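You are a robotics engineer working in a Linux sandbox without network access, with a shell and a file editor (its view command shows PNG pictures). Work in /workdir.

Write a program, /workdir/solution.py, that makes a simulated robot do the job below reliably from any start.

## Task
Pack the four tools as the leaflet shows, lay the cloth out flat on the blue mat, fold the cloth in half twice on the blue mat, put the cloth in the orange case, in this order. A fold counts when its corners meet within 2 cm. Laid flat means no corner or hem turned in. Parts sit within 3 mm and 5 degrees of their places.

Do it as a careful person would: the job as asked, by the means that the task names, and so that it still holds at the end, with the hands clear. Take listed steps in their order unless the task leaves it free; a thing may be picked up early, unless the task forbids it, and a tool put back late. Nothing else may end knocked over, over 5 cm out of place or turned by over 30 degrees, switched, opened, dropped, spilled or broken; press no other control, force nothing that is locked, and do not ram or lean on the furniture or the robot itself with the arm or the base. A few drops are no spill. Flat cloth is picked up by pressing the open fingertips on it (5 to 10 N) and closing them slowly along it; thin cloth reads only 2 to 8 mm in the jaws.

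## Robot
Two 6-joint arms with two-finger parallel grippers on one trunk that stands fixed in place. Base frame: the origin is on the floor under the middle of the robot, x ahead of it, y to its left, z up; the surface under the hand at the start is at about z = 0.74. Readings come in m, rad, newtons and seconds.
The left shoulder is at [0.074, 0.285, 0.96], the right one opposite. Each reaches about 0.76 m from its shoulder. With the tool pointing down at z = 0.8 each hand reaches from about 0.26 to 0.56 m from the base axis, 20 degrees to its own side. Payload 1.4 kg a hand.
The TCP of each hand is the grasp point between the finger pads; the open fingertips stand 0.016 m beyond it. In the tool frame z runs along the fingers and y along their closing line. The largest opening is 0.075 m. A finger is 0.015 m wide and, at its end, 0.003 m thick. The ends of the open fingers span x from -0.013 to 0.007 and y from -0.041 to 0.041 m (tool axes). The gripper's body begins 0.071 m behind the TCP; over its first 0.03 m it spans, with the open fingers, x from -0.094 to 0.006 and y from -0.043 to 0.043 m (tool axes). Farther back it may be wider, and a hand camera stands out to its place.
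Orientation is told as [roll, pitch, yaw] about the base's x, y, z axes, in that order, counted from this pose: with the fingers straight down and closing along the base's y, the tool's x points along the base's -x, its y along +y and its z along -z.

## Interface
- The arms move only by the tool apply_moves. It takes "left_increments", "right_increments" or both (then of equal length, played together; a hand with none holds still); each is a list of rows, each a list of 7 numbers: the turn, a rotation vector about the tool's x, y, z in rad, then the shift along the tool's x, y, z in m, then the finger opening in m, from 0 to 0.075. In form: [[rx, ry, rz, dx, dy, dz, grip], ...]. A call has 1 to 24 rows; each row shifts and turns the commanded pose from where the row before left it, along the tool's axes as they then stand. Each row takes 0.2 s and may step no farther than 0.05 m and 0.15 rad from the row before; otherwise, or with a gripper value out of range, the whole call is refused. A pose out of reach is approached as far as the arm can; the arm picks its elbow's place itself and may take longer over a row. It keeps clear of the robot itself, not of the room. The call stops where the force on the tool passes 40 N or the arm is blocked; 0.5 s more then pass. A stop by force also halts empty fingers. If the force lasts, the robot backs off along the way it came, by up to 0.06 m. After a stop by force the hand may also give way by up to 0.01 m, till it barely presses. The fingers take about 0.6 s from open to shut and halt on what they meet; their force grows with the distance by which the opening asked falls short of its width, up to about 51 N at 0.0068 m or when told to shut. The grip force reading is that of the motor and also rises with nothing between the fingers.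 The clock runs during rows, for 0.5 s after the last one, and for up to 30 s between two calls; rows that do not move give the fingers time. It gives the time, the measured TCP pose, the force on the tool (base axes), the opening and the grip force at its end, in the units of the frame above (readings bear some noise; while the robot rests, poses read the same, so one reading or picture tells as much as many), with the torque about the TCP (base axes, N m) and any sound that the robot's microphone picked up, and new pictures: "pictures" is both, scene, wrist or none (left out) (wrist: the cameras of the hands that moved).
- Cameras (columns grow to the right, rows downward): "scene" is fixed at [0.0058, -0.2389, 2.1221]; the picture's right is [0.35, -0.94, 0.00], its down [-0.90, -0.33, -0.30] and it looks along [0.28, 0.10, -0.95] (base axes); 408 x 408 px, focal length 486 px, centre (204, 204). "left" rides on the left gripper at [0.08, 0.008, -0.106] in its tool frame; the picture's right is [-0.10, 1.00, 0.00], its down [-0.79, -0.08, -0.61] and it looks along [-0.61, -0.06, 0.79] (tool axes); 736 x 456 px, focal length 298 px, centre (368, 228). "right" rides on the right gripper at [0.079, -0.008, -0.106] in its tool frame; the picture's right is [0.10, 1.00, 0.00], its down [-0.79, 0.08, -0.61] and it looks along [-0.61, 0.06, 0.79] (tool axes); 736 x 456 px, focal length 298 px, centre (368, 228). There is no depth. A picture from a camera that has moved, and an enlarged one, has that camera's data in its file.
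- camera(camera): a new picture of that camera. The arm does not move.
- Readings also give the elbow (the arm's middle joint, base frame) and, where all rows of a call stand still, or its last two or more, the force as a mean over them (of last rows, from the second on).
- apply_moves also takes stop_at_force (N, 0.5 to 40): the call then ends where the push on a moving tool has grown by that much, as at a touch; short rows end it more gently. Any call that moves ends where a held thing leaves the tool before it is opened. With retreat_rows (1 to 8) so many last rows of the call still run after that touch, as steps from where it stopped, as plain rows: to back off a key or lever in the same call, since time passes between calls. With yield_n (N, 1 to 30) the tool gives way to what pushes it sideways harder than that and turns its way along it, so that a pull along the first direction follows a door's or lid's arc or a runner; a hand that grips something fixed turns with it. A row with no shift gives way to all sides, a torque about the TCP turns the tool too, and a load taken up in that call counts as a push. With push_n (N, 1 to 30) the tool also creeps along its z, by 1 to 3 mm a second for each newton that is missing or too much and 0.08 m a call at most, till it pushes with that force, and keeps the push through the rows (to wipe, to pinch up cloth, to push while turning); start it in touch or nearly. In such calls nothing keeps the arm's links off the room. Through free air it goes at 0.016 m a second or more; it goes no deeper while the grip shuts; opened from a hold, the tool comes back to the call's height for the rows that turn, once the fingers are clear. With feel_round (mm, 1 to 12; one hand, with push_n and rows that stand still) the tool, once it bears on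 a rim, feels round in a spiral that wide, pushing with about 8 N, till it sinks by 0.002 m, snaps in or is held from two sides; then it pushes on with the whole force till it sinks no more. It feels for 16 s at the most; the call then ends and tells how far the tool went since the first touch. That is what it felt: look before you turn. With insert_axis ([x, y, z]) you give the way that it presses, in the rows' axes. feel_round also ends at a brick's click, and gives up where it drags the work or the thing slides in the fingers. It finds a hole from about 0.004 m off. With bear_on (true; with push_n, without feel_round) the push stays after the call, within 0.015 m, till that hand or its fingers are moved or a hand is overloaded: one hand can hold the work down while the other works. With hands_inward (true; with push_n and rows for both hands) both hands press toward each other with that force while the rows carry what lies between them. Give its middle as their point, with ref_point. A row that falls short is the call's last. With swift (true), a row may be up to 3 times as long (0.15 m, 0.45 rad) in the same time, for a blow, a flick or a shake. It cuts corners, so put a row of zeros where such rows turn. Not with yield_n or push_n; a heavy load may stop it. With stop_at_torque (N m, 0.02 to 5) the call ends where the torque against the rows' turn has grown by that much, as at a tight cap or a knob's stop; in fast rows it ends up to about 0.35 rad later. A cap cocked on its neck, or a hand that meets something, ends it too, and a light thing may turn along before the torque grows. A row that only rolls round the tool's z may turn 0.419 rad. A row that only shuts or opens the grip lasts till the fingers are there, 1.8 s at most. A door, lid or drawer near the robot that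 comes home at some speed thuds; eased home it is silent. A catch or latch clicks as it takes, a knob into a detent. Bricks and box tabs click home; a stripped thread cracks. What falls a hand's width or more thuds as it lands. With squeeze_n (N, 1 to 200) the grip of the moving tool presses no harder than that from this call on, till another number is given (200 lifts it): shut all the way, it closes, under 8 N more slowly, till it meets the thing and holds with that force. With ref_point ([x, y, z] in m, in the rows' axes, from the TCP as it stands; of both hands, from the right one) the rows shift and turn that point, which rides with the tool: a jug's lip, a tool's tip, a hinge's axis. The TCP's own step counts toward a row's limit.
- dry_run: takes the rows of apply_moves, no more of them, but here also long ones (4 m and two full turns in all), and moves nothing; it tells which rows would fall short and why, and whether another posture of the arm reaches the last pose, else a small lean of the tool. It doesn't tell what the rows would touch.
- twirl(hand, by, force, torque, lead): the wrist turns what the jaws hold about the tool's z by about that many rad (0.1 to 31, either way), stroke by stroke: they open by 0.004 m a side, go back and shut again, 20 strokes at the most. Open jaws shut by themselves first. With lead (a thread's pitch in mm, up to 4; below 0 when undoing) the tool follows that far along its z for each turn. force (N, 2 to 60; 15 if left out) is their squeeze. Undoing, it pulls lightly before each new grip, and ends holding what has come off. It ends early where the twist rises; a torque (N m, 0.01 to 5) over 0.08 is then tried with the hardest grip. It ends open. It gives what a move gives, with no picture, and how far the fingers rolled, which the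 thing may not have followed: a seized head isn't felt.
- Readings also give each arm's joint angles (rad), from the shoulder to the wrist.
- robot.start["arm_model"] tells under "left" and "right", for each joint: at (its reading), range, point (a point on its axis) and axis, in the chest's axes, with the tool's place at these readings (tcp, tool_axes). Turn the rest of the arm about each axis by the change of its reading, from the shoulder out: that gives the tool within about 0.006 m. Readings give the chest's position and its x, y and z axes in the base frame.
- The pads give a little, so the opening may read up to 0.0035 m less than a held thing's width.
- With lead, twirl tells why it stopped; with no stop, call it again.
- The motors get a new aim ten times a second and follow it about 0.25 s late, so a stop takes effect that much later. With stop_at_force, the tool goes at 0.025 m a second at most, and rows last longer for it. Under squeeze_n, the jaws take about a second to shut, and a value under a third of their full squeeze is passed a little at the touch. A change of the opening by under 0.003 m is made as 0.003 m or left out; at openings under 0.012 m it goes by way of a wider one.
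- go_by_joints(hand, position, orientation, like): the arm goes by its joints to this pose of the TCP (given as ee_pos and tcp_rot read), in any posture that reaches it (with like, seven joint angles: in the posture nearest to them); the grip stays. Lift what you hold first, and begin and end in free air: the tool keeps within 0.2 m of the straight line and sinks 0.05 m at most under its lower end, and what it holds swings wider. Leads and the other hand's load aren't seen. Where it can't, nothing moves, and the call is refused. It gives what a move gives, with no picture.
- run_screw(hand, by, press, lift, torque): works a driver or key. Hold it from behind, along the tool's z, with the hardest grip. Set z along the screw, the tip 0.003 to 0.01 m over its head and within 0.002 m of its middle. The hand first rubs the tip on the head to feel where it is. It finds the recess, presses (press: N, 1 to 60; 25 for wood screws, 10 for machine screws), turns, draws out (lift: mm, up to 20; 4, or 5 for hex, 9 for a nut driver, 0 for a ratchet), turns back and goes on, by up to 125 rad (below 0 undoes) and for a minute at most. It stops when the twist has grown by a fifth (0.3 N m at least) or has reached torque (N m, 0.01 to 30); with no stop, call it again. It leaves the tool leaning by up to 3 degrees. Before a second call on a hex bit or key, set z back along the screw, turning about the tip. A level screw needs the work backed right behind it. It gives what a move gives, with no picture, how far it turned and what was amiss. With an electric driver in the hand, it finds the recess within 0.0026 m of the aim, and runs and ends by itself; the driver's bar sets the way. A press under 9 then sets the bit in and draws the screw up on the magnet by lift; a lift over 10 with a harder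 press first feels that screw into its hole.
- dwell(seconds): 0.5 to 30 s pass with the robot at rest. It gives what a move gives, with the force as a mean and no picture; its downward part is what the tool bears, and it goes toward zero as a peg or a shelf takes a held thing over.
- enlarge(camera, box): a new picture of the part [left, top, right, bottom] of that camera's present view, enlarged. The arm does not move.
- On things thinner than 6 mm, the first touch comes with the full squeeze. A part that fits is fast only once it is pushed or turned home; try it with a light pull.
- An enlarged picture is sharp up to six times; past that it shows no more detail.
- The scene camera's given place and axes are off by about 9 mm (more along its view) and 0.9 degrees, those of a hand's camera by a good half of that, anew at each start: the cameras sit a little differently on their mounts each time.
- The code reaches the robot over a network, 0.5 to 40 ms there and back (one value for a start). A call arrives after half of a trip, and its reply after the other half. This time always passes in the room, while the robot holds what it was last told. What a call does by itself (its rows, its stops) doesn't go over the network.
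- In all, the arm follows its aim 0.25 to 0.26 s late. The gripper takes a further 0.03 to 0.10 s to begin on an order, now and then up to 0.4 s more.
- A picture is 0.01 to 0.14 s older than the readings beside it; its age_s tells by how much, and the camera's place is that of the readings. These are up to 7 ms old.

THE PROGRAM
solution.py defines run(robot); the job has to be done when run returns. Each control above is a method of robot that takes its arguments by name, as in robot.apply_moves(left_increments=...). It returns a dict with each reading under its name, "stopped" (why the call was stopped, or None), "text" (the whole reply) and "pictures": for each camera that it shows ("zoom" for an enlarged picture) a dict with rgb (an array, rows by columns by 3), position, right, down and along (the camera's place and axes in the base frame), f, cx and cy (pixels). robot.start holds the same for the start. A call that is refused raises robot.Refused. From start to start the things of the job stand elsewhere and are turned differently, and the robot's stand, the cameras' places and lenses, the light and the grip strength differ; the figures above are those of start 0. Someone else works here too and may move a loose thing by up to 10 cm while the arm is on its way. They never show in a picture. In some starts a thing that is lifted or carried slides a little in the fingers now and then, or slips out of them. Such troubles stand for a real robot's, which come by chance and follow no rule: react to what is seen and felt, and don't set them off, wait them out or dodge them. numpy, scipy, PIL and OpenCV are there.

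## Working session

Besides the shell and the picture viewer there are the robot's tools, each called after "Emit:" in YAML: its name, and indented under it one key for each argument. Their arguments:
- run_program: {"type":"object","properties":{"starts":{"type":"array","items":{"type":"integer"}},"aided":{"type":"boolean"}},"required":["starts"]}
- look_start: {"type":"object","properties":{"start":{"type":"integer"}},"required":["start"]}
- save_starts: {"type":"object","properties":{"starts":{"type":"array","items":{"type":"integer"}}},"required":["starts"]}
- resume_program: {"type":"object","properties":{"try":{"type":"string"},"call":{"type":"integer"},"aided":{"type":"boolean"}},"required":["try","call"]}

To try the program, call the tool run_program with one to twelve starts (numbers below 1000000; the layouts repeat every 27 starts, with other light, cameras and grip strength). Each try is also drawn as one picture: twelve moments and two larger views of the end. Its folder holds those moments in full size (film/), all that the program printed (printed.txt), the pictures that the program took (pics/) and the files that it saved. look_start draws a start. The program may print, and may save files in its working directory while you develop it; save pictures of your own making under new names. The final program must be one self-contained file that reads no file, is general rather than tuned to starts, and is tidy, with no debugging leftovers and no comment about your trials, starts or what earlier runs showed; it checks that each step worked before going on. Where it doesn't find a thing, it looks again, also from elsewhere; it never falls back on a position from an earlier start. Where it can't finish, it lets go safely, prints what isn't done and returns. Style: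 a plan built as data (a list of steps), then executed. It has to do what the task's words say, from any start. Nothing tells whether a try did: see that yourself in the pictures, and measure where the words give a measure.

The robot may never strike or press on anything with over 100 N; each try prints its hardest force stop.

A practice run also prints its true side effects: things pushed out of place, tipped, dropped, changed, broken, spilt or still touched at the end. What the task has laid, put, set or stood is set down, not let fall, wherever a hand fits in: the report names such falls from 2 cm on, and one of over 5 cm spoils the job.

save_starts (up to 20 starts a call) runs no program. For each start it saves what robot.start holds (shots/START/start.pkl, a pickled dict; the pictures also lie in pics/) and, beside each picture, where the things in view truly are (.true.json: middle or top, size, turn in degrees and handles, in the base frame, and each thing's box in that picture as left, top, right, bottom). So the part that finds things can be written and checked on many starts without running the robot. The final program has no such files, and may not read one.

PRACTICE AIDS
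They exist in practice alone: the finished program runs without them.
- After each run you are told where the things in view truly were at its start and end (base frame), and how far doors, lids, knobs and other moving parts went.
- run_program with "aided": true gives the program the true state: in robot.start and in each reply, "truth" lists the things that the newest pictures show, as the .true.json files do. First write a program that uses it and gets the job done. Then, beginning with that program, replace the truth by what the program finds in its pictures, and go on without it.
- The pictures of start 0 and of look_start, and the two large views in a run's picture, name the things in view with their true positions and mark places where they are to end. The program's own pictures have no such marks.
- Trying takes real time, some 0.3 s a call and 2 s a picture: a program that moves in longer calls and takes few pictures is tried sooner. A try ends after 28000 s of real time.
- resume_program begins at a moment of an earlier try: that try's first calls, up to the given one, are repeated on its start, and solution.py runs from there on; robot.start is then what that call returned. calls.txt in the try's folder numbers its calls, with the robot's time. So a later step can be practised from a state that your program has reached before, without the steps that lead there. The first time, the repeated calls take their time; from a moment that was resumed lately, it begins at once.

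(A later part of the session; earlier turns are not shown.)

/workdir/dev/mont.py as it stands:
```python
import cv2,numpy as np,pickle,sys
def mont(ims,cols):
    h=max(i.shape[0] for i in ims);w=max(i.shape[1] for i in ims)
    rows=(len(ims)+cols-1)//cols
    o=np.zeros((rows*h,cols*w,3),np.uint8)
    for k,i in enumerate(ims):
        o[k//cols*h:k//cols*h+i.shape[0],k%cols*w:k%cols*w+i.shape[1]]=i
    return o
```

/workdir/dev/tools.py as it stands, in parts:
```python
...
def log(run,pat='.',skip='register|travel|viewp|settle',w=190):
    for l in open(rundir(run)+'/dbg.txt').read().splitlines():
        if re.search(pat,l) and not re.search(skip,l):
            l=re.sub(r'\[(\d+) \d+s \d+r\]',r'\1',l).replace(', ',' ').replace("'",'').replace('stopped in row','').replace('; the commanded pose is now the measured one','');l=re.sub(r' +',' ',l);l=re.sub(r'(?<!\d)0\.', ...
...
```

Emit:
run_program:
  starts: [200,203,209,300,302,305,306,307,315,316,318,319]
  aided: true

```text
start 200: the program ran to its end; ended at 203 s after 166 calls; force stops 0; side effects: none; picture: runs/072_start200/film.png
truly, at the start (base frame, m): screen spray middle [0.571, -0.298, 0.793], turned -78.0 degrees; module puller middle [0.687, -0.242, 0.772], turned -71.0 degrees; dusting brush middle [0.488, -0.422, 0.785], turned 62.0 degrees; pocket torch middle [0.608, -0.353, 0.782], turned -149.0 degrees; cloth middle [0.45, 0.436, 0.76], its own corners [[0.341, 0.499, 0.745], [0.382, 0.421, 0.741], [0.483, 0.364, 0.741], [0.459, 0.511, 0.741]], 25% lying open; blue mat top [0.41, 0.11, 0.742], turned -90.0 degrees; orange case top [0.338, -0.225, 0.744], turned -90.0 degrees; service case middle [0.375, -0.225, 0.758], turned -90.0 degrees; brush holder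 middle [0.57, -0.195, 0.749], turned -90.0 degrees
truly, at the end (base frame, m): screen spray middle [0.478, -0.147, 0.797], turned 24.0 degrees; module puller middle [0.478, -0.205, 0.776], turned -91.0 degrees; dusting brush middle [0.478, -0.259, 0.789], turned 180.0 degrees; pocket torch middle [0.478, -0.304, 0.786], turned 133.0 degrees; cloth middle [0.45, 0.436, 0.76], its own corners [[0.341, 0.499, 0.745], [0.382, 0.421, 0.741], [0.483, 0.364, 0.741], [0.459, 0.511, 0.741]], 25% lying open; blue mat top [0.41, 0.11, 0.742], turned -90.0 degrees; orange case top [0.338, -0.225, 0.744], turned -90.0 degrees; service case middle [0.375, -0.225, 0.758], turned -90.0 degrees; brush holder middle [0.57, -0.195, 0.749], turned -90.0 degrees; scrap tray middle [0.43, 0.695, 0.755], turned -90.0 degrees; case leaflet middle [0.729, 0.024, 0.873], turned -90.0 degrees
All done.

start 203: the program ran to its end; ended at 246 s after 200 calls; force stops 0; side effects: none; picture: runs/072_start203/film.png
truly, at the start (base frame, m): screen spray middle [0.587, -0.232, 0.793], turned 82.0 degrees; module puller middle [0.61, -0.447, 0.772], turned 7.0 degrees; dusting brush middle [0.395, -0.527, 0.785], turned 177.0 degrees; pocket torch middle [0.523, -0.391, 0.782], turned 93.0 degrees; cloth middle [0.394, 0.335, 0.762], its own corners [[0.285, 0.354, 0.751], [0.349, 0.307, 0.741], [0.45, 0.243, 0.742], [0.394, 0.404, 0.741]], 20% lying open; blue mat top [0.36, 0.01, 0.742], turned -90.0 degrees; orange case top [0.288, -0.325, 0.744], turned -90.0 degrees; service case middle [0.325, -0.325, 0.758], turned -90.0 degrees; brush holder middle [0.52, -0.295, 0.749], turned -90.0 degrees
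truly, at the end (base frame, m): screen spray middle [0.429, -0.247, 0.797], turned 71.0 degrees; module puller middle [0.429, -0.306, 0.776], turned -90.0 degrees; dusting brush middle [0.429, -0.359, 0.789], turned -180.0 degrees; pocket torch middle [0.428, -0.404, 0.786], turned 34.0 degrees; cloth middle [0.394, 0.335, 0.762], its own corners [[0.285, 0.354, 0.751], [0.349, 0.307, 0.741], [0.45, 0.243, 0.742], [0.394, 0.404, 0.741]], 20% lying open; blue mat top [0.36, 0.01, 0.742], turned -90.0 degrees; orange case top [0.288, -0.325, 0.744], turned -90.0 degrees; service case middle [0.325, -0.325, 0.758], turned -90.0 degrees; brush holder middle [0.52, -0.295, 0.749], turned -90.0 degrees; scrap tray middle [0.38, 0.595, 0.755], turned -90.0 degrees
All done.

start 209: the program ran to its end; ended at 230 s after 200 calls; force stops 0; side effects: none; picture: runs/072_start209/film.png
truly, at the start (base frame, m): screen spray middle [0.657, -0.333, 0.793], turned -173.0 degrees; module puller middle [0.599, -0.42, 0.772], turned -114.0 degrees; dusting brush middle [0.632, -0.269, 0.785], turned -93.0 degrees; pocket torch middle [0.568, -0.361, 0.782], turned 0.0 degrees; cloth middle [0.434, 0.371, 0.762], its own corners [[0.336, 0.414, 0.744], [0.384, 0.359, 0.741], [0.448, 0.252, 0.741], [0.462, 0.471, 0.741]], 21% lying open; blue mat top [0.41, 0.01, 0.742], turned -90.0 degrees; orange case top [0.338, -0.325, 0.744], turned -90.0 degrees; service case middle [0.375, -0.325, 0.758], turned -90.0 degrees
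truly, at the end (base frame, m): screen spray middle [0.479, -0.246, 0.797], turned 143.0 degrees; module puller middle [0.478, -0.305, 0.776], turned -90.0 degrees; dusting brush middle [0.479, -0.359, 0.789], turned 0.0 degrees; pocket torch middle [0.478, -0.404, 0.786], turned -64.0 degrees; cloth middle [0.434, 0.371, 0.762], its own corners [[0.336, 0.414, 0.744], [0.384, 0.359, 0.741], [0.448, 0.252, 0.741], [0.462, 0.471, 0.741]], 21% lying open; blue mat top [0.41, 0.01, 0.742], turned -90.0 degrees; orange case top [0.338, -0.325, 0.744], turned -90.0 degrees; brush holder middle [0.57, -0.295, 0.749], turned -90.0 degrees; service case middle [0.375, -0.325, 0.758], turned -90.0 degrees; scrap tray middle [0.43, 0.595, 0.755], turned -90.0 degrees; case leaflet middle [0.765, -0.061, 0.873], turned -89.0 degrees; hood knob middle [0.425, 0.83, 0.836], turned -90.0 degrees; sending box hood middle [0.425, 0.83, 0.787], turned -90.0 degrees
All done.

start 300: the program ran to its end; ended at 208 s after 170 calls; force stops 0; side effects: none; picture: runs/072_start300/film.png
truly, at the start (base frame, m): screen spray middle [0.679, -0.375, 0.793], turned 37.0 degrees; module puller middle [0.414, -0.425, 0.772], turned -51.0 degrees; dusting brush middle [0.527, -0.386, 0.785], turned 127.0 degrees; pocket torch middle [0.65, -0.131, 0.782], turned -123.0 degrees; cloth middle [0.403, 0.462, 0.76], its own corners [[0.29, 0.493, 0.741], [0.358, 0.43, 0.741], [0.481, 0.432, 0.741], [0.425, 0.594, 0.751]], 25% lying open; blue mat top [0.36, 0.11, 0.742], turned -90.0 degrees; orange case top [0.288, -0.225, 0.744], turned -90.0 degrees; service case middle [0.325, -0.225, 0.758], turned -90.0 degrees; brush holder middle [0.52, -0.195, 0.749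], turned -90.0 degrees; case leaflet middle [0.704, 0.135, 0.873], turned -89.0 degrees
truly, at the end (base frame, m): screen spray middle [0.429, -0.146, 0.797], turned 20.0 degrees; module puller middle [0.427, -0.205, 0.776], turned 90.0 degrees; dusting brush middle [0.429, -0.258, 0.789], turned 180.0 degrees; pocket torch middle [0.428, -0.304, 0.786], turned -100.0 degrees; cloth middle [0.403, 0.462, 0.76], its own corners [[0.29, 0.493, 0.741], [0.358, 0.43, 0.741], [0.481, 0.432, 0.741], [0.425, 0.594, 0.751]], 25% lying open; blue mat top [0.36, 0.11, 0.742], turned -90.0 degrees; orange case top [0.288, -0.225, 0.744], turned -90.0 degrees; brush holder middle [0.52, -0.195, 0.749], turned -90.0 degrees; service case middle [0.325, -0.225, 0.758], turned -90.0 degrees; case leaflet middle [0.704, 0.135, 0.873], turned -89.0 degrees
All done.

start 302: the program ran to its end; ended at 605 s after 330 calls; force stops 0; side effects: none; picture: runs/072_start302/film.png
truly, at the start (base frame, m): screen spray middle [0.62, -0.267, 0.793], turned 22.0 degrees; module puller middle [0.521, -0.381, 0.772], turned 48.0 degrees; dusting brush middle [0.577, -0.115, 0.785], turned -111.0 degrees; pocket torch middle [0.522, -0.126, 0.782], turned -96.0 degrees; cloth middle [0.312, 0.448, 0.758], its own corners [[0.194, 0.48, 0.745], [0.262, 0.43, 0.74], [0.358, 0.338, 0.741], [0.316, 0.527, 0.741]], 23% lying open; blue mat top [0.36, 0.11, 0.742], turned -90.0 degrees; orange case top [0.288, -0.225, 0.744], turned -90.0 degrees; service case middle [0.325, -0.225, 0.758], turned -90.0 degrees; brush holder middle [0.52, -0.195, 0.749], turned -90.0 degrees; case leaflet middle [0.714, 0.059, 0.873], turned -90.0 degrees
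truly, at the end (base frame, m): screen spray middle [0.429, -0.147, 0.797], turned 97.0 degrees; module puller middle [0.429, -0.205, 0.776], turned 91.0 degrees; dusting brush middle [0.332, -0.007, 0.748], turned -45.0 degrees; pocket torch middle [0.522, -0.126, 0.782], turned -96.0 degrees; cloth middle [0.312, 0.448, 0.758], its own corners [[0.194, 0.48, 0.745], [0.262, 0.43, 0.74], [0.358, 0.338, 0.741], [0.316, 0.527, 0.741]], 23% lying open; blue mat top [0.36, 0.11, 0.742], turned -90.0 degrees; orange case top [0.288, -0.225, 0.744], turned -90.0 degrees; service case middle [0.325, -0.225, 0.758], turned -90.0 degrees; brush holder middle [0.52, -0.195, 0.749], turned -90.0 degrees
T the dusting brush does not go into its pocket
T the dusting brush does not go into its pocket
T there is no room to grip the dusting brush
T there is no room to grip the dusting brush
T there is no room to grip the dusting brush
T there is no room to grip the dusting brush
T there is no room to grip the dusting brush
Could not pack the dusting brush: the dusting brush could not be packed.
T there is no room to grip the dusting brush
T there is no room to grip the dusting brush
T there is no room to grip the dusting brush
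T there is no room to grip the dusting brush
T there is no room to grip the dusting brush
T there is no room to grip the dusting brush
Could not pack the dusting brush: the dusting brush could not be packed.
Not done: pack the dusting brush; pack the pocket torch; check the tools in the case.

start 305: the program ran to its end; ended at 1121 s after 939 calls; force stops 2, the hardest at 40 N; side effects: none; picture: runs/072_start305/film.png
truly, at the start (base frame, m): screen spray middle [0.554, -0.504, 0.793], turned -178.0 degrees; module puller middle [0.618, -0.406, 0.772], turned 82.0 degrees; dusting brush middle [0.582, -0.352, 0.785], turned -153.0 degrees; pocket torch middle [0.563, -0.265, 0.782], turned -52.0 degrees; cloth middle [0.342, 0.314, 0.762], its own corners [[0.241, 0.368, 0.752], [0.279, 0.296, 0.741], [0.409, 0.237, 0.746], [0.42, 0.411, 0.742]], 23% lying open; blue mat top [0.36, -0.04, 0.742], turned -90.0 degrees; orange case top [0.288, -0.375, 0.744], turned -90.0 degrees; service case middle [0.325, -0.375, 0.758], turned -90.0 degrees; brush holder middle [0.52, -0.345, 0.749], turned -90.0 degrees
truly, at the end (base frame, m): screen spray middle [0.43, -0.297, 0.797], turned -97.0 degrees; module puller middle [0.43, -0.355, 0.776], turned 90.0 degrees; dusting brush middle [0.43, -0.409, 0.789], turned 179.0 degrees; pocket torch middle [0.43, -0.455, 0.786], turned -107.0 degrees; cloth middle [0.342, 0.314, 0.762], its own corners [[0.241, 0.368, 0.752], [0.279, 0.296, 0.741], [0.409, 0.237, 0.746], [0.42, 0.411, 0.742]], 23% lying open; blue mat top [0.36, -0.04, 0.742], turned -90.0 degrees; orange case top [0.29, -0.375, 0.744], turned -90.0 degrees; service case middle [0.327, -0.375, 0.758], turned -90.0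 degrees; brush holder middle [0.52, -0.345, 0.749], turned -90.0 degrees; scrap tray middle [0.38, 0.545, 0.755], turned -90.0 degrees; sending box hood middle [0.375, 0.78, 0.787], turned -90.0 degrees
T the screen spray has been moved
T the dusting brush has been moved
T the dusting brush does not go into its pocket
T the dusting brush does not go into its pocket
T the dusting brush does not go into its pocket
T the dusting brush does not go into its pocket
T the dusting brush does not go into its pocket
T the dusting brush does not go into its pocket
T the dusting brush slipped out of the fingers
T the dusting brush slipped out of the fingers
Could not pack the dusting brush: the dusting brush could not be packed.
T the dusting brush does not go into its pocket
T the dusting brush slipped out of the fingers
T the dusting brush does not go into its pocket
T the dusting brush does not go into its pocket
T the pocket torch does not go into its pocket
T the pocket torch does not go into its pocket
All done.

start 306: the program ran to its end; ended at 177 s after 152 calls; force stops 0; side effects: none; picture: runs/072_start306/film.png
truly, at the start (base frame, m): screen spray middle [0.582, -0.278, 0.793], turned 96.0 degrees; module puller middle [0.432, -0.398, 0.772], turned -124.0 degrees; dusting brush middle [0.714, -0.212, 0.785], turned -136.0 degrees; pocket torch middle [0.6, -0.184, 0.782], turned 84.0 degrees; cloth middle [0.367, 0.474, 0.759], its own corners [[0.238, 0.457, 0.745], [0.309, 0.434, 0.741], [0.449, 0.408, 0.741], [0.386, 0.531, 0.763]], 28% lying open; blue mat top [0.36, 0.11, 0.742], turned -90.0 degrees; orange case top [0.288, -0.225, 0.744], turned -90.0 degrees; service case middle [0.325, -0.225, 0.758], turned -90.0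 degrees; brush holder middle [0.52, -0.195, 0.749], turned -90.0 degrees; case leaflet middle [0.701, 0.152, 0.873], turned -91.0 degrees
truly, at the end (base frame, m): screen spray middle [0.429, -0.148, 0.797], turned 173.0 degrees; module puller middle [0.429, -0.205, 0.776], turned -91.0 degrees; dusting brush middle [0.429, -0.259, 0.789], turned -180.0 degrees; pocket torch middle [0.428, -0.306, 0.786], turned 79.0 degrees; cloth middle [0.367, 0.474, 0.759], its own corners [[0.238, 0.457, 0.745], [0.309, 0.434, 0.741], [0.449, 0.408, 0.741], [0.386, 0.531, 0.763]], 28% lying open; blue mat top [0.36, 0.11, 0.742], turned -90.0 degrees; orange case top [0.288, -0.225, 0.744], turned -90.0 degrees; brush holder middle [0.52, -0.195, 0.749], turned -90.0 degrees; service case middle [0.325, -0.225, 0.758], turned -90.0 degrees; scrap tray middle [0.38, 0.695, 0.755], turned -90.0 degrees; case leaflet middle [0.701, 0.152, 0.873], turned -91.0 degrees
All done.

start 307: the program ran to its end; ended at 166 s after 131 calls; force stops 0; side effects: none; picture: runs/072_start307/film.png
truly, at the start (base frame, m): screen spray middle [0.639, -0.462, 0.793], turned 122.0 degrees; module puller middle [0.581, -0.541, 0.772], turned -25.0 degrees; dusting brush middle [0.586, -0.286, 0.785], turned -143.0 degrees; pocket torch middle [0.558, -0.462, 0.782], turned -178.0 degrees; cloth middle [0.391, 0.308, 0.762], its own corners [[0.287, 0.36, 0.741], [0.33, 0.275, 0.741], [0.479, 0.257, 0.741], [0.364, 0.351, 0.768]], 24% lying open; blue mat top [0.41, -0.04, 0.742], turned -90.0 degrees; orange case top [0.338, -0.375, 0.744], turned -90.0 degrees; service case middle [0.375, -0.375, 0.758], turned -90.0 degrees; brush holder middle [0.57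, -0.345, 0.749], turned -90.0 degrees
truly, at the end (base frame, m): screen spray middle [0.479, -0.297, 0.797], turned 65.0 degrees; module puller middle [0.479, -0.356, 0.776], turned -90.0 degrees; dusting brush middle [0.479, -0.409, 0.789], turned 180.0 degrees; pocket torch middle [0.478, -0.454, 0.786], turned 129.0 degrees; cloth middle [0.391, 0.308, 0.762], its own corners [[0.287, 0.36, 0.741], [0.33, 0.275, 0.741], [0.479, 0.257, 0.741], [0.364, 0.351, 0.768]], 24% lying open; blue mat top [0.41, -0.04, 0.742], turned -90.0 degrees; orange case top [0.338, -0.375, 0.744], turned -90.0 degrees; service case middle [0.375, -0.375, 0.758], turned -90.0 degrees; brush holder middle [0.57, -0.345, 0.749], turned -90.0 degrees; case leaflet middle [0.74, -0.15, 0.873], turned -94.0 degrees
All done.

start 315: the program ran to its end; ended at 287 s after 248 calls; force stops 0; side effects: none; picture: runs/072_start315/film.png
truly, at the start (base frame, m): screen spray middle [0.688, -0.243, 0.793], turned 141.0 degrees; module puller middle [0.719, -0.446, 0.772], turned 101.0 degrees; dusting brush middle [0.484, -0.441, 0.785], turned -129.0 degrees; pocket torch middle [0.754, -0.255, 0.782], turned 16.0 degrees; cloth middle [0.519, 0.438, 0.756], its own corners [[0.39, 0.469, 0.741], [0.453, 0.433, 0.741], [0.59, 0.386, 0.741], [0.639, 0.541, 0.741]], 34% lying open; blue mat top [0.46, 0.06, 0.742], turned -90.0 degrees; orange case top [0.388, -0.275, 0.744], turned -90.0 degrees; service case middle [0.425, -0.275, 0.758], turned -90.0 degrees; brush holder middle [0.62, -0.245, 0.749], turned -90.0 degrees
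truly, at the end (base frame, m): screen spray middle [0.528, -0.198, 0.797], turned 97.0 degrees; module puller middle [0.529, -0.256, 0.776], turned 90.0 degrees; dusting brush middle [0.529, -0.309, 0.789], turned 0.0 degrees; pocket torch middle [0.529, -0.355, 0.786], turned 19.0 degrees; cloth middle [0.519, 0.438, 0.756], its own corners [[0.39, 0.469, 0.741], [0.453, 0.433, 0.741], [0.59, 0.386, 0.741], [0.639, 0.541, 0.741]], 34% lying open; blue mat top [0.46, 0.06, 0.742], turned -90.0 degrees; orange case top [0.388, -0.275, 0.744], turned -90.0 degrees; service case middle [0.425, -0.275, 0.758], turned -90.0 degrees; brush holder middle [0.62, -0.245, 0.749], turned -90.0 degrees; scrap tray middle [0.48, 0.645, 0.755], turned -90.0 degrees
T the module puller does not go into its pocket
T the module puller does not go into its pocket
All done.

start 316: the program ran to its end; ended at 229 s after 172 calls; force stops 0; side effects: none; picture: runs/072_start316/film.png
truly, at the start (base frame, m): screen spray middle [0.516, -0.313, 0.793], turned 119.0 degrees; module puller middle [0.67, -0.451, 0.772], turned 154.0 degrees; dusting brush middle [0.628, -0.616, 0.785], turned -130.0 degrees; pocket torch middle [0.621, -0.359, 0.782], turned -44.0 degrees; cloth middle [0.374, 0.294, 0.762], its own corners [[0.271, 0.285, 0.75], [0.329, 0.274, 0.741], [0.466, 0.254, 0.741], [0.373, 0.389, 0.741]], 21% lying open; blue mat top [0.36, -0.09, 0.742], turned -90.0 degrees; orange case top [0.288, -0.425, 0.744], turned -90.0 degrees; service case middle [0.325, -0.425, 0.758], turned -90.0 degrees; brush holder middle [0.52, -0.395, 0.749], turned -90.0 degrees
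truly, at the end (base frame, m): screen spray middle [0.428, -0.348, 0.797], turned 47.0 degrees; module puller middle [0.428, -0.406, 0.776], turned -90.0 degrees; dusting brush middle [0.428, -0.46, 0.789], turned 0.0 degrees; pocket torch middle [0.428, -0.506, 0.786], turned 36.0 degrees; cloth middle [0.374, 0.294, 0.762], its own corners [[0.271, 0.285, 0.75], [0.329, 0.274, 0.741], [0.466, 0.254, 0.741], [0.373, 0.389, 0.741]], 21% lying open; blue mat top [0.36, -0.09, 0.742], turned -90.0 degrees; orange case top [0.288, -0.425, 0.744], turned -90.0 degrees; service case middle [0.325, -0.425, 0.758], turned -90.0 degrees; brush holder middle [0.52, -0.395, 0.749], turned -90.0 degrees; scrap tray middle [0.38, 0.495, 0.755], turned -90.0 degrees; case leaflet middle [0.707, -0.083, 0.873], turned -90.0 degrees
All done.

start 318: the program ran to its end; ended at 245 s after 189 calls; force stops 0; side effects: none; picture: runs/072_start318/film.png
truly, at the start (base frame, m): screen spray middle [0.677, -0.191, 0.793], turned -82.0 degrees; module puller middle [0.771, -0.362, 0.772], turned -9.0 degrees; dusting brush middle [0.511, -0.464, 0.785], turned 25.0 degrees; pocket torch middle [0.724, -0.267, 0.782], turned -36.0 degrees; cloth middle [0.405, 0.409, 0.759], its own corners [[0.278, 0.442, 0.745], [0.349, 0.39, 0.741], [0.469, 0.353, 0.741], [0.425, 0.484, 0.752]], 26% lying open; blue mat top [0.46, 0.06, 0.742], turned -90.0 degrees; orange case top [0.388, -0.275, 0.744], turned -90.0 degrees; service case middle [0.425, -0.275, 0.758], turned -90.0 degrees; brush holder middle [0.62, -0.245, 0.749], turned -90.0 degrees
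truly, at the end (base frame, m): screen spray middle [0.529, -0.196, 0.797], turned -147.0 degrees; module puller middle [0.529, -0.255, 0.776], turned -90.0 degrees; dusting brush middle [0.528, -0.308, 0.789], turned 0.0 degrees; pocket torch middle [0.529, -0.354, 0.786], turned -121.0 degrees; cloth middle [0.405, 0.409, 0.759], its own corners [[0.278, 0.442, 0.745], [0.349, 0.39, 0.741], [0.469, 0.353, 0.741], [0.425, 0.484, 0.752]], 26% lying open; blue mat top [0.46, 0.06, 0.742], turned -90.0 degrees; orange case top [0.388, -0.275, 0.744], turned -90.0 degrees; service case middle [0.425, -0.275, 0.758], turned -90.0 degrees; brush holder middle [0.62, -0.245, 0.749], turned -90.0 degrees; scrap tray middle [0.48, 0.645, 0.755], turned -90.0 degrees; case leaflet middle [0.816, 0.042, 0.873], turned -91.0 degrees
All done.

start 319: the program ran to its end; ended at 199 s after 158 calls; force stops 0; side effects: none; picture: runs/072_start319/film.png
truly, at the start (base frame, m): screen spray middle [0.535, -0.602, 0.793], turned 158.0 degrees; module puller middle [0.628, -0.546, 0.772], turned -159.0 degrees; dusting brush middle [0.564, -0.457, 0.785], turned 24.0 degrees; pocket torch middle [0.606, -0.399, 0.782], turned 109.0 degrees; cloth middle [0.333, 0.251, 0.763], its own corners [[0.256, 0.331, 0.742], [0.29, 0.271, 0.74], [0.358, 0.16, 0.742], [0.368, 0.308, 0.741]], 18% lying open; blue mat top [0.36, -0.09, 0.742], turned -90.0 degrees; orange case top [0.288, -0.425, 0.744], turned -90.0 degrees; service case middle [0.325, -0.425, 0.758], turned -90.0 degrees; brush holder middle [0.52, -0.395, 0.749], turned -90.0 degrees; case leaflet middle [0.689, -0.145, 0.873], turned -97.0 degrees
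truly, at the end (base frame, m): screen spray middle [0.43, -0.347, 0.797], turned 120.0 degrees; module puller middle [0.429, -0.405, 0.776], turned -90.0 degrees; dusting brush middle [0.428, -0.459, 0.789], turned -1.0 degrees; pocket torch middle [0.429, -0.505, 0.786], turned 113.0 degrees; cloth middle [0.333, 0.251, 0.763], its own corners [[0.256, 0.331, 0.742], [0.29, 0.271, 0.74], [0.358, 0.16, 0.742], [0.368, 0.308, 0.741]], 18% lying open; blue mat top [0.36, -0.09, 0.742], turned -90.0 degrees; orange case top [0.289, -0.425, 0.744], turned -90.0 degrees; service case middle [0.326, -0.425, 0.758], turned -90.0 degrees; brush holder middle [0.52, -0.395, 0.749], turned -90.0 degrees; scrap tray middle [0.38, 0.495, 0.755], turned -90.0 degrees; case leaflet middle [0.689, -0.145, 0.873], turned -97.0 degrees
All done.
```

```bash
cd /workdir/dev; python - <<'E'
from tools import *
import io,contextlib
for r,pat,lim in(('072_start302','dusting|over|dipped|sunk|held|gripped|TROUB|case|!!',75),('072_start315','over|dipped|held|TROUB|case|grip ',42)):
    b=io.StringIO()
    with contextlib.redirect_stdout(b): log(r,pat,w=130)
    L=b.getvalue().splitlines();print(r)
    i=next(k for k,l in enumerate(L) if ('grip dust' if '302' in r else 'grip module') in l)
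    print('\n'.join([l for l in L[:i] if 'case' in l]+[l for l in L[i:] if 'over' not in l or 1][:lim]))
E
```

```text
072_start302
33 find case leaflet (array([.86 .84]) 1.0 off [-6.9 3.9 -.5] .8)
38 find service case (array([.99 .99]) 1.0 off [ .3 -.4 1.4] -.0)
92 grip dusting brush 1.76 [-21. 25.] .041 False .0
100 gripped .0392 [ 1.5 -.4 .2]
102 held .98 .98 .0 .0392 off [ 1.6 -.8 .5] -.4 true [286 109 34] yaw -111.0 tilt 2
104 held .73 .74 .006 .0395 off [ .9 -1.6 5.5] .0 true [138 -32 51] yaw .0 tilt 12
111 over off [ .3 -1.4 5.8] .0 true [140 -33 28] yaw .0 tilt 13
113 dipped .0288 true [141 -33 25] yaw .0 tilt 13
114 dipped .0284 true [141 -33 25] yaw .0 tilt 13
116 held .73 .75 .006 .0395 off [ .9 -1.2 5.1] -.3 true [138 -33 42] yaw .0 tilt 13
122 over off [ .9 -2.3 5.1] .0 true [135 -32 29] yaw .0 tilt 13
124 dipped .0286 true [136 -32 25] yaw .0 tilt 13
125 dipped .028 true [137 -32 25] yaw .0 tilt 13
127 held .73 .75 .006 .0395 off [ .6 -.6 5.7] -.2 true [133 -33 41] yaw .0 tilt 13
134 over off [ .4 -1.3 5.6] .1 true [142 -33 28] yaw .0 tilt 13
136 dipped .0287 true [144 -33 25] yaw .0 tilt 13
137 dipped .0283 true [144 -33 25] yaw .0 tilt 13
139 held .74 .75 .006 .0395 off [ .2 -.8 4.8] -.0 true [142 -33 42] yaw .0 tilt 13
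145 over off [ 1. -1.4 5.6] -.0 true [139 -29 29] yaw .0 tilt 13
147 dipped .0289 true [141 -29 26] yaw .0 tilt 13
148 dipped .0285 true [141 -29 26] yaw .0 tilt 13
150 held .73 .75 .006 .0395 off [ .4 -1.2 5.1] -.2 true [140 -29 43] yaw .0 tilt 13
157 over off [ 1. -1.2 5.4] .0 true [139 -37 28] yaw .0 tilt 13
159 dipped .0279 true [141 -37 24] yaw .0 tilt 13
160 dipped .0274 true [141 -37 24] yaw .0 tilt 13
162 held .73 .75 .006 .0395 off [ .5 -.6 5.4] -.1 true [138 -37 40] yaw .0 tilt 13
162 TROUBLE the dusting brush does not go into its pocket [seat_tool:1613]
164 held .74 .75 .006 .0395 off [-.3 -.8 5.2] .0 true [ 73 247 35] yaw -45.0 tilt 13
167 sunk .004 true [ 73 246 -2] yaw -45.0 tilt 13
168 sunk .0035 true [ 73 246 -2] yaw -45.0 tilt 13
170 TROUBLE the dusting brush does not go into its pocket [move_tool:1639 seat_tool:1613]
175 find service case (array([.99 .99]) 1.0 off [ .3 -.2 1.7] -.0)
186 find dusting brush (array([.85 .84 .82 .79 . ]) .0 off [-.7 -.8 .5] .4)
186 refit dusting brush [.99 .97 . .92 1. ] off [-.7 -.9 .5] .3
186 grip dusting brush 92097.95 [85. 90.] .041 True .0
186 TROUBLE there is no room to grip the dusting brush [move_tool:1634 next_move:1463]
191 find service case (array([.99 .98]) 1.0 off [ .3 -.9 1. ] -.0)
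202 find dusting brush (array([.84 .83 .82 .78 . ]) .0 off [-.8 -.9 .6] .5)
202 refit dusting brush [.98 .96 . .91 .98] off [-.7 -.9 .7] .5
202 grip dusting brush 92097.95 [79. 89.] .041 True .0
202 TROUBLE there is no room to grip the dusting brush [move_tool:1634 next_move:1463]
207 find service case (array([.99 .99]) 1.0 off [ .3 -.2 1.3] -.1)
218 find dusting brush (array([.84 .84 .83 .77 . ]) .0 off [-.8 -.8 .5] .5)
218 refit dusting brush [.99 .97 . .91 .99] off [-.7 -.8 .5] .5
218 grip dusting brush 92097.97 [84. 89.] .041 True .0
218 TROUBLE there is no room to grip the dusting brush [move_tool:1634 next_move:1463]
223 find service case (array([.99 .99]) 1.0 off [ .5 -.1 1.6] -.0)
234 find dusting brush (array([.84 .83 .78 . . ]) .0 off [-.8 -.8 .6] .5)
234 refit dusting brush [.99 .97 . .92 . ] off [-.7 -.8 .6] .4
234 grip dusting brush 92098.12 [106. 89.] .041 True .0
234 TROUBLE there is no room to grip the dusting brush [move_tool:1634 next_move:1463]
239 find service case (array([.99 .99]) 1.0 off [ .4 -.6 1.2] -.0)
250 find dusting brush (array([.85 .84 .82 .78 . ]) .0 off [-.8 -.7 .5] .6)
250 refit dusting brush [.99 .97 . .91 1. ] off [-.8 -.8 .5] .6
250 grip dusting brush 92097.87 [64. 90.] .041 True .0
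250 TROUBLE there is no room to grip the dusting brush [move_tool:1634 next_move:1463]
250 TROUBLE Trouble(the dusting brush could not be packed) [pack_tool:1661]
250 grip dusting brush 92097.87 [64. 90.] .041 True .0
250 TROUBLE there is no room to grip the dusting brush [move_tool:1634 next_move:1463]
255 find service case (array([.99 .99]) 1.0 off [ .3 -.3 1.4] -.1)
266 find dusting brush (array([.84 .84 .83 .78 . ]) .0 off [-.8 -.7 .5] .6)
266 refit dusting brush [.99 .97 . .92 .99] off [-.8 -.8 .6] .5
266 grip dusting brush 92097.98 [86. 89.] .041 True .0
266 TROUBLE there is no room to grip the dusting brush [move_tool:1634 next_move:1463]
271 find service case (array([.99 .99]) 1.0 off [ .1 -.2 1.1] -.0)
282 find dusting brush (array([.85 .84 .83 .78 . ]) .0 off [-.9 -.7 .5] .2)
282 refit dusting brush [.99 .97 . .91 1. ] off [-.8 -.8 .5] .2
282 grip dusting brush 92098.03 [94. 89.] .041 True .0
282 TROUBLE there is no room to grip the dusting brush [move_tool:1634 next_move:1463]
287 find service case (array([.99 .99]) 1.0 off [ .2 -.2 1.2] -.1)
298 find dusting brush (array([.84 .82 .78 .6 . ]) .0 off [-.8 -.8 .5] .4)
298 refit dusting brush [.99 .97 . .91 .71] off [-.8 -.8 .5] .4
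298 grip dusting brush 92097.87 [66. 90.] .041 True .0
298 TROUBLE there is no room to grip the dusting brush [move_tool:1634 next_move:1463]
303 find service case (array([.99 .99]) 1.0 off [ .2 -.1 1.5] -.0)
314 find dusting brush (array([.84 .84 .83 .79 . ]) .0 off [-.9 -.6 .4] .6)
314 refit dusting brush [.99 .97 . .92 .99] off [-.8 -.7 .5] .5
072_start315
33 find case leaflet (array([.85 .84]) 1.0 off [-5.6 2.8 .2] .4)
38 find service case (array([.99 .99]) 1.0 off [-.1 -.6 1.9] -.0)
72 grip module puller .98 [ 8. 50.] .018 False .0
84 held .87 .87 .0 .0194 off [ 1.7 -.1 4.3] -.7 true [ 319 -168 27] yaw 105.0 tilt 3
86 held .87 .87 .0 .0194 off [-4.2 1.4 2.5] -.0 true [136 16 47] yaw 90.0 tilt 3
90 over off [-3.1 1. 2.7] -.0 true [143 18 32] yaw 90.0 tilt 0
92 dipped .0263 true [150 19 26] yaw 90.0 tilt 1
93 dipped .0255 true [150 19 26] yaw 90.0 tilt 1
95 held .87 .87 .0 .0194 off [-3.3 .7 3.1] .0 true [142 18 28] yaw 90.0 tilt 1
100 over off [-3.2 .5 2.6] -.0 true [139 18 32] yaw 90.0 tilt 0
102 dipped .0246 true [142 18 24] yaw 90.0 tilt 0
103 dipped .0237 true [142 18 23] yaw 90.0 tilt 1
105 held .87 .87 .0 .0194 off [-2.7 1. 4. ] .0 true [138 18 27] yaw 90.0 tilt 1
112 over off [-3.3 1.5 3.2] -.1 true [145 17 30] yaw 90.0 tilt 1
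114 dipped .0266 true [151 18 26] yaw 90.0 tilt 1
115 dipped .0258 true [151 18 26] yaw 90.0 tilt 1
117 held .87 .87 .0 .0194 off [-2.8 1.6 3.2] -.0 true [144 17 28] yaw 90.0 tilt 1
124 over off [-3.6 .6 3.4] .0 true [143 22 32] yaw 90.0 tilt 0
126 dipped .0262 true [150 23 26] yaw 90.0 tilt 1
127 dipped .0253 true [151 23 26] yaw 90.0 tilt 2
129 held .87 .87 .0 .0194 off [-3.4 1.3 2.9] -.2 true [141 21 29] yaw 90.0 tilt 1
136 over off [-2.9 .7 3.4] .1 true [143 14 32] yaw 90.0 tilt 0
138 dipped .0273 true [148 14 26] yaw 90.0 tilt 1
139 dipped .0265 true [150 14 27] yaw 90.0 tilt 2
141 held .87 .87 .0 .0194 off [-3.6 1.4 4.2] -.0 true [140 13 27] yaw 90.0 tilt 1
141 TROUBLE the module puller does not go into its pocket [seat_tool:1613]
143 held .85 .85 .0 .0194 off [-2.5 -3.3 2.2] -.7 true [127 361 23] yaw 137.0 tilt 3
150 TROUBLE the module puller does not go into its pocket [move_tool:1639 seat_tool:1613]
155 find service case (array([.99 .99]) 1.0 off [ .1 -.5 2.1] -.0)
166 grip module puller .8 [46. 50.] .018 False .0
177 held .91 .91 .0 .0194 off [2. 3. 2.] .0 true [124 362 22] yaw 134.0 tilt 4
179 held .92 .92 .0 .0194 off [3.8 3.4 1.9] .1 true [126 15 51] yaw 90.0 tilt 3
186 over off [3.7 .9 2.4] -.1 true [134 17 31] yaw 90.0 tilt 1
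188 dipped .0233 true [139 18 24] yaw 90.0 tilt 0
189 dipped .0169 true [139 19 17] yaw 90.0 tilt 1
193 grip dusting brush .66 [-131. 10.] .013 False .0
205 held .97 .97 .0 .0115 off [-.6 -1.4 .7] -.4 true [ 94 -165 44] yaw -129.0 tilt 0
207 held .94 .94 .0 .0112 off [ 3.1 1.4 -.3] .1 true [135 -38 61] yaw -1.0 tilt 1
214 over off [2.9 .6 .3] -.2 true [138 -34 35] yaw .0 tilt 1
216 dipped .0227 true [138 -34 24] yaw .0 tilt 1
217 dipped .0155 true [139 -34 17] yaw .0 tilt 1
221 grip pocket torch 1.8 [25. 60.] .02 False .0
231 held .97 .97 .0 .0187 off [1.3 1.7 2.4] .0 true [361 20 31] yaw 16.0 tilt 2
233 held .96 .96 .0 .0187 off [.5 .6 3.2] .0 true [140 -80 52] yaw 18.0 tilt 1
```

```bash
cd /workdir/dev; cat src/52_bench.py; sed -n 1,75p src/50_things.py
```

```text
# ------------------------------------------------------ getting to know the bench

# Places (x, y to the hand's side, z) and attitudes (heading, tilt, spin) from which the mat shows an arm's errors.
CALIBRATION = [(0.41, 0.04, 0.90, 0.27, 0.50, -0.08), (0.35, 0.15, 0.90, 1.16, 0.52, 0.67), (0.36, 0.34, 0.89, -0.09, -0.21, 0.60),
               (0.30, 0.19, 0.95, 1.44, -0.10, 0.42), (0.50, 0.26, 0.95, 0.73, 0.24, 0.95), (0.39, 0.30, 0.90, 1.43, 0.63, -0.62)]


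def anchor(rig):
    """Shift the frame, which hangs on the mat's rough pose, so that the shoulders lie where the robot has them."""
    left, right = (arm.model[BASE_SHIFT] for arm in rig.arms.values())
    shift, yaw = -at(left + right, 0.0) / 2, (left - right)[0] / norm(shoulder("left") - shoulder("right"))
    middle = (shoulder("left") + shoulder("right")) / 2
    move = middle + shift - rot_z(yaw) @ middle, rot_z(yaw)
    rig.mat = np.r_[chained(move, standing(rig.mat, 0.0))[0][:2], rig.mat[2] + yaw]
    for arm in rig.arms.values():
        arm.sightings = [(q, travel, *chained(move, (p, R)), *evidence) for q, travel, p, R, *evidence in arm.sightings]
        arm.refit()
    DBG.log("anchor", np.round(shift, 3), round(yaw, 3), np.round(rig.mat, 4))  #dbg


def fence(rig):
    """Keep the arms out of the walls and of the parts of the table that have not been looked at."""
    def block(middle, half, top, **options):
        return Block((*place(rig.mat, middle), rig.mat[2]), half, top, **options)

    rig.blocks = {"walls": [block((0, -1.112), (1.5, 0.5), 3.0), block((0.99, 0), (0.5, 1.5), 3.0)],
                  "far left": [block((0, 0.62), (0.12, 0.1), 0.77), block((0, 0.9), (0.2, 0.16), 0.86)],
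                  "holder": [block((0.16, -0.305), (0.022, 0.034), 0.758)],
                  LEAFLET.name: [block((0.32, 0), (0.1, 0.33), LEAFLET_TOP, lean=0.55)],
                  "unseen": [block((0.2, -0.45), (0.25, 0.24), 0.85)]}


def calibrate(rig):
    """Find the mat, and learn from views of it where the hands and their cameras truly are."""
    views = [View(picture) for picture in rig.robot.start["pictures"].values()]
    for hand in (*SIDE, None):
        rig.mat = find_mat(views)
        if rig.mat is not None:
            break
        if hand is None:
            raise Trouble("the mat is nowhere to be seen")
        rig.park(hand)
        views += [rig.look(hand), View(rig.call("camera", camera="scene")["pictures"]["scene"])]
    fence(rig)
    x, y, _ = rig.mat
    for hand in SIDE:
        rig.look(hand)
    for hand, side in SIDE.items():
        rig.park(OTHER[hand])
        for ahead, aside, z, heading, tilt, spin in CALIBRATION:
            p = [ahead + 0.5 * (x - 0.41), 0.8 * y + side * aside, z]
            rig.travel({hand: (p, aim(-side * heading, tilt, 0, -side * spin), None)}, rest=1)
            rig.look(hand)
        if len(rig.arms[hand].sightings) < 4:
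            raise Trouble("the %s hand's camera does not see the mat well" % hand)
    anchor(rig)
    fence(rig)


def view_of(rig, view, shape, level=0.0, pose=None):
    """A view without what the known tools in front of a thing hide of it."""
    away = norm((pose or rig.poses[shape.name])[0][:2] - view.p[:2])
    front = [tool for tool in TOOLS if tool.name in rig.poses and tool is not shape
             and norm(rig.poses[tool.name][0][:2] - view.p[:2]) < away]
    return view.behind([carried(solid, *rig.poses[tool.name]) for tool in front for solid in tool.solids], level)


def search(rig, shapes, areas, least=2):
    """Look at parts of the table (middle, half size, height) till all the shapes are found. Gives poses and views."""
    views, poses, spots = [], {}, np.zeros((0, 2))
    rig.set_grip("right", 0.0)
    for middle, half, height in areas:
        sights = at(middle, TABLE_Z) + box(*[np.linspace(-h, h, 4) for h in half], (0, height))
        views.append(rig.survey("right", sights[sights[:, 0] > 0.19], (0.3, 0.55), upright=0.5, lowest=0.92,
                                away_from=[view.p for view in views[-3:]]))
        grid = middle + box(*[np.arange(-h - 0.08, h + 0.08, 0.005) for h in half], (0,))[:, :2]
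        spots = np.unique(np.vstack([spots, np.round(grid / 0.005) * 0.005]), axis=0)
        if len(views) >= least:
            poses.update({shape.name: shape.find(views, spots) for shape in shapes if poses.get(shape.name) is None})
            if all(pose is not None for pose in poses.values()):
                return poses, views
    raise Trouble("not to be seen: " + ", ".join(name for name, pose in poses.items() if pose is None))


def note_tool(rig, tool, pose):
    rig.poses[tool.name], rig.blocks[tool.name] = pose, tool.blocks(pose)


def note_case(rig, pose):
    rig.poses[CASE.name] = pose
    where = (*pose[0][:2], bearing(pose[1][:, 0]))
    rig.blocks[CASE.name] = [Block((*place(where, middle), where[2]), half, top) for middle, half, top in CASE_WALLS]
    for tool in TOOLS:
        if tool.name in rig.packed:
            note_tool(rig, tool, chained(pose, tool.pocket))


def find_leaflet(rig):
    p, R = search(rig, [LEAFLET], 5 * [(rig.mat[:2] + [0.33, 0.0], (0.09, 0.2), 0.15)])[0][LEAFLET.name]
    rig.blocks[LEAFLET.name] = [Block((*p[:2], bearing(R[:, 0])), LEAFLET_HALF, LEAFLET_TOP, radius=0.006, lean=LEAFLET_LEAN)]


def find_case(rig):
    poses, views = search(rig, [CASE], 5 * [(rig.mat[:2] + [-0.04, -0.34], (0.15, 0.13), 0.04)])
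    note_case(rig, poses[CASE.name])
    return views


def find_tools(rig):
    """Find the tools that are not yet packed, looking also where the next one was last, and on the mat."""
    tools = [tool for tool in TOOLS if tool.name not in rig.packed]
    bench, mat = (rig.mat[:2] + [0.16, -0.36], (0.28, 0.27), 0.08), (rig.mat[:2] + [0.05, -0.05], (0.2, 0.2), 0.08)
    last = [(rig.poses[tools[0].name][0][:2], (0.12, 0.12), 0.08)] * 2 if tools[0].name in rig.poses else []
    poses, views = search(rig, tools, last + 5 * [bench] + 2 * [mat], len(last) + 3)
    rig.poses.update(poses)
    for tool in tools:
        clear, (p, R) = [view_of(rig, view, tool) for view in views], poses[tool.name]
        fits = ([tool.fit(clear, standing(p, yaw), STANDING, 4.0) for yaw in tool.yaws] if is_upright((p, R))
                else [tool.fit(clear, (p, R), LYING, 4.0)])
        note_tool(rig, tool, max(fits, key=lambda pose: tool.match(clear, pose).sum()))
        DBG.log("refit", tool.name, np.round(tool.match(clear, rig.poses[tool.name]), 2), DBG.off(tool.name, rig.poses[tool.name]))  #dbg
    rig.blocks.pop("unseen", None)


# -------------------------------------------------- the tools and their case

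FLOOR_Z, FOAM_Z, RIM_Z = 0.744, 0.772, 0.776
STANDING = np.diag([0.02, 0.02, 0.0005, 0.001, 0.001, 0.5])
LYING = np.diag([0.02, 0.02, 0.002, 0.03, 0.03, 0.5])


def disc(radius):
    return radius * along(np.linspace(0, 2 * np.pi, 24, endpoint=False))


def prism(ring, low, high, taper=1.0):
    return np.vstack([at(ring, low), at(taper * ring, high)])


def rounded(solid, radius):
    return (solid[:, None] + radius * unit(box(*[(-1, 0, 1)] * 3))).reshape(-1, 3)


def standing(spot, yaw, z=TABLE_Z):
    return at(spot, z), rot_z(yaw)


def is_upright(pose):
    return pose[1][2, 2] > 0.9


def chained(first, second):
    """The pose that second, given in the frame of the pose first, has in the frame that first is given in."""
    return first[0] + turned(first[1], second[0]), first[1] @ second[1]


def inverted(pose):
    R = pose[1].swapaxes(-1, -2)
    return -turned(R, pose[0]), R


def beyond_hull(pixels, corners):
    """How far pixels lie outside the convex hull of some corners."""
    hull = corners[cv2.convexHull(corners.astype(np.float32), returnPoints=False)[:, 0]]
    normals = -left_of(unit(np.roll(hull, -1, 0) - hull))
    return (pixels @ normals.T - (hull * normals).sum(1)).max(1)


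class Shape:
    """A thing that is known by its colour.

    Each of its layers, from the bottom up, tells whether it has that colour, and shows where all its solids show.
    It stands at about one of its yaws, or lies in about one of its rests.
    """

    def __init__(self, name, colour, shade, layers, yaws, marks=None):
        self.name, self.colour, self.shade, self.layers, self.yaws = name, colour, np.array(shade, float), layers, yaws
        self.painted = [solids[0] for coloured, *solids in layers if coloured]
        self.marks, self.rests = self.painted if marks is None else marks, []

    def back_to_front(self, view, pose):
        return self.layers

    def beyond(self, view, pixels, pose):
        """How far pixels lie outside the coloured part."""
        distance = np.full(len(pixels), 1e3)
        for coloured, *solids in self.back_to_front(view, pose):
            solids = [np.maximum(carried(solid, *pose), [-9, -9, view.level]) for solid in solids]
            gap = np.max([beyond_hull(pixels, view.pixels(solid)) for solid in solids], 0)
            distance = np.minimum(distance, gap) if coloured else np.maximum(distance, -gap)
        return distance

    def border(self, view):
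        """The pixels at which the colour ends."""
        points, normals = outline(view.mask(self.colour) & ~view.blocked, 2, holes=True)
        offsets = np.arange(-3, 3.1, 0.5)
        line = points[:, None] + offsets[:, None] * normals[:, None]
        shift, _ = steepest(view.sample(view.rgb, line) @ self.shade, offsets)
        return (points + shift[:, None] * normals)[view.free(line).all(1)]
```

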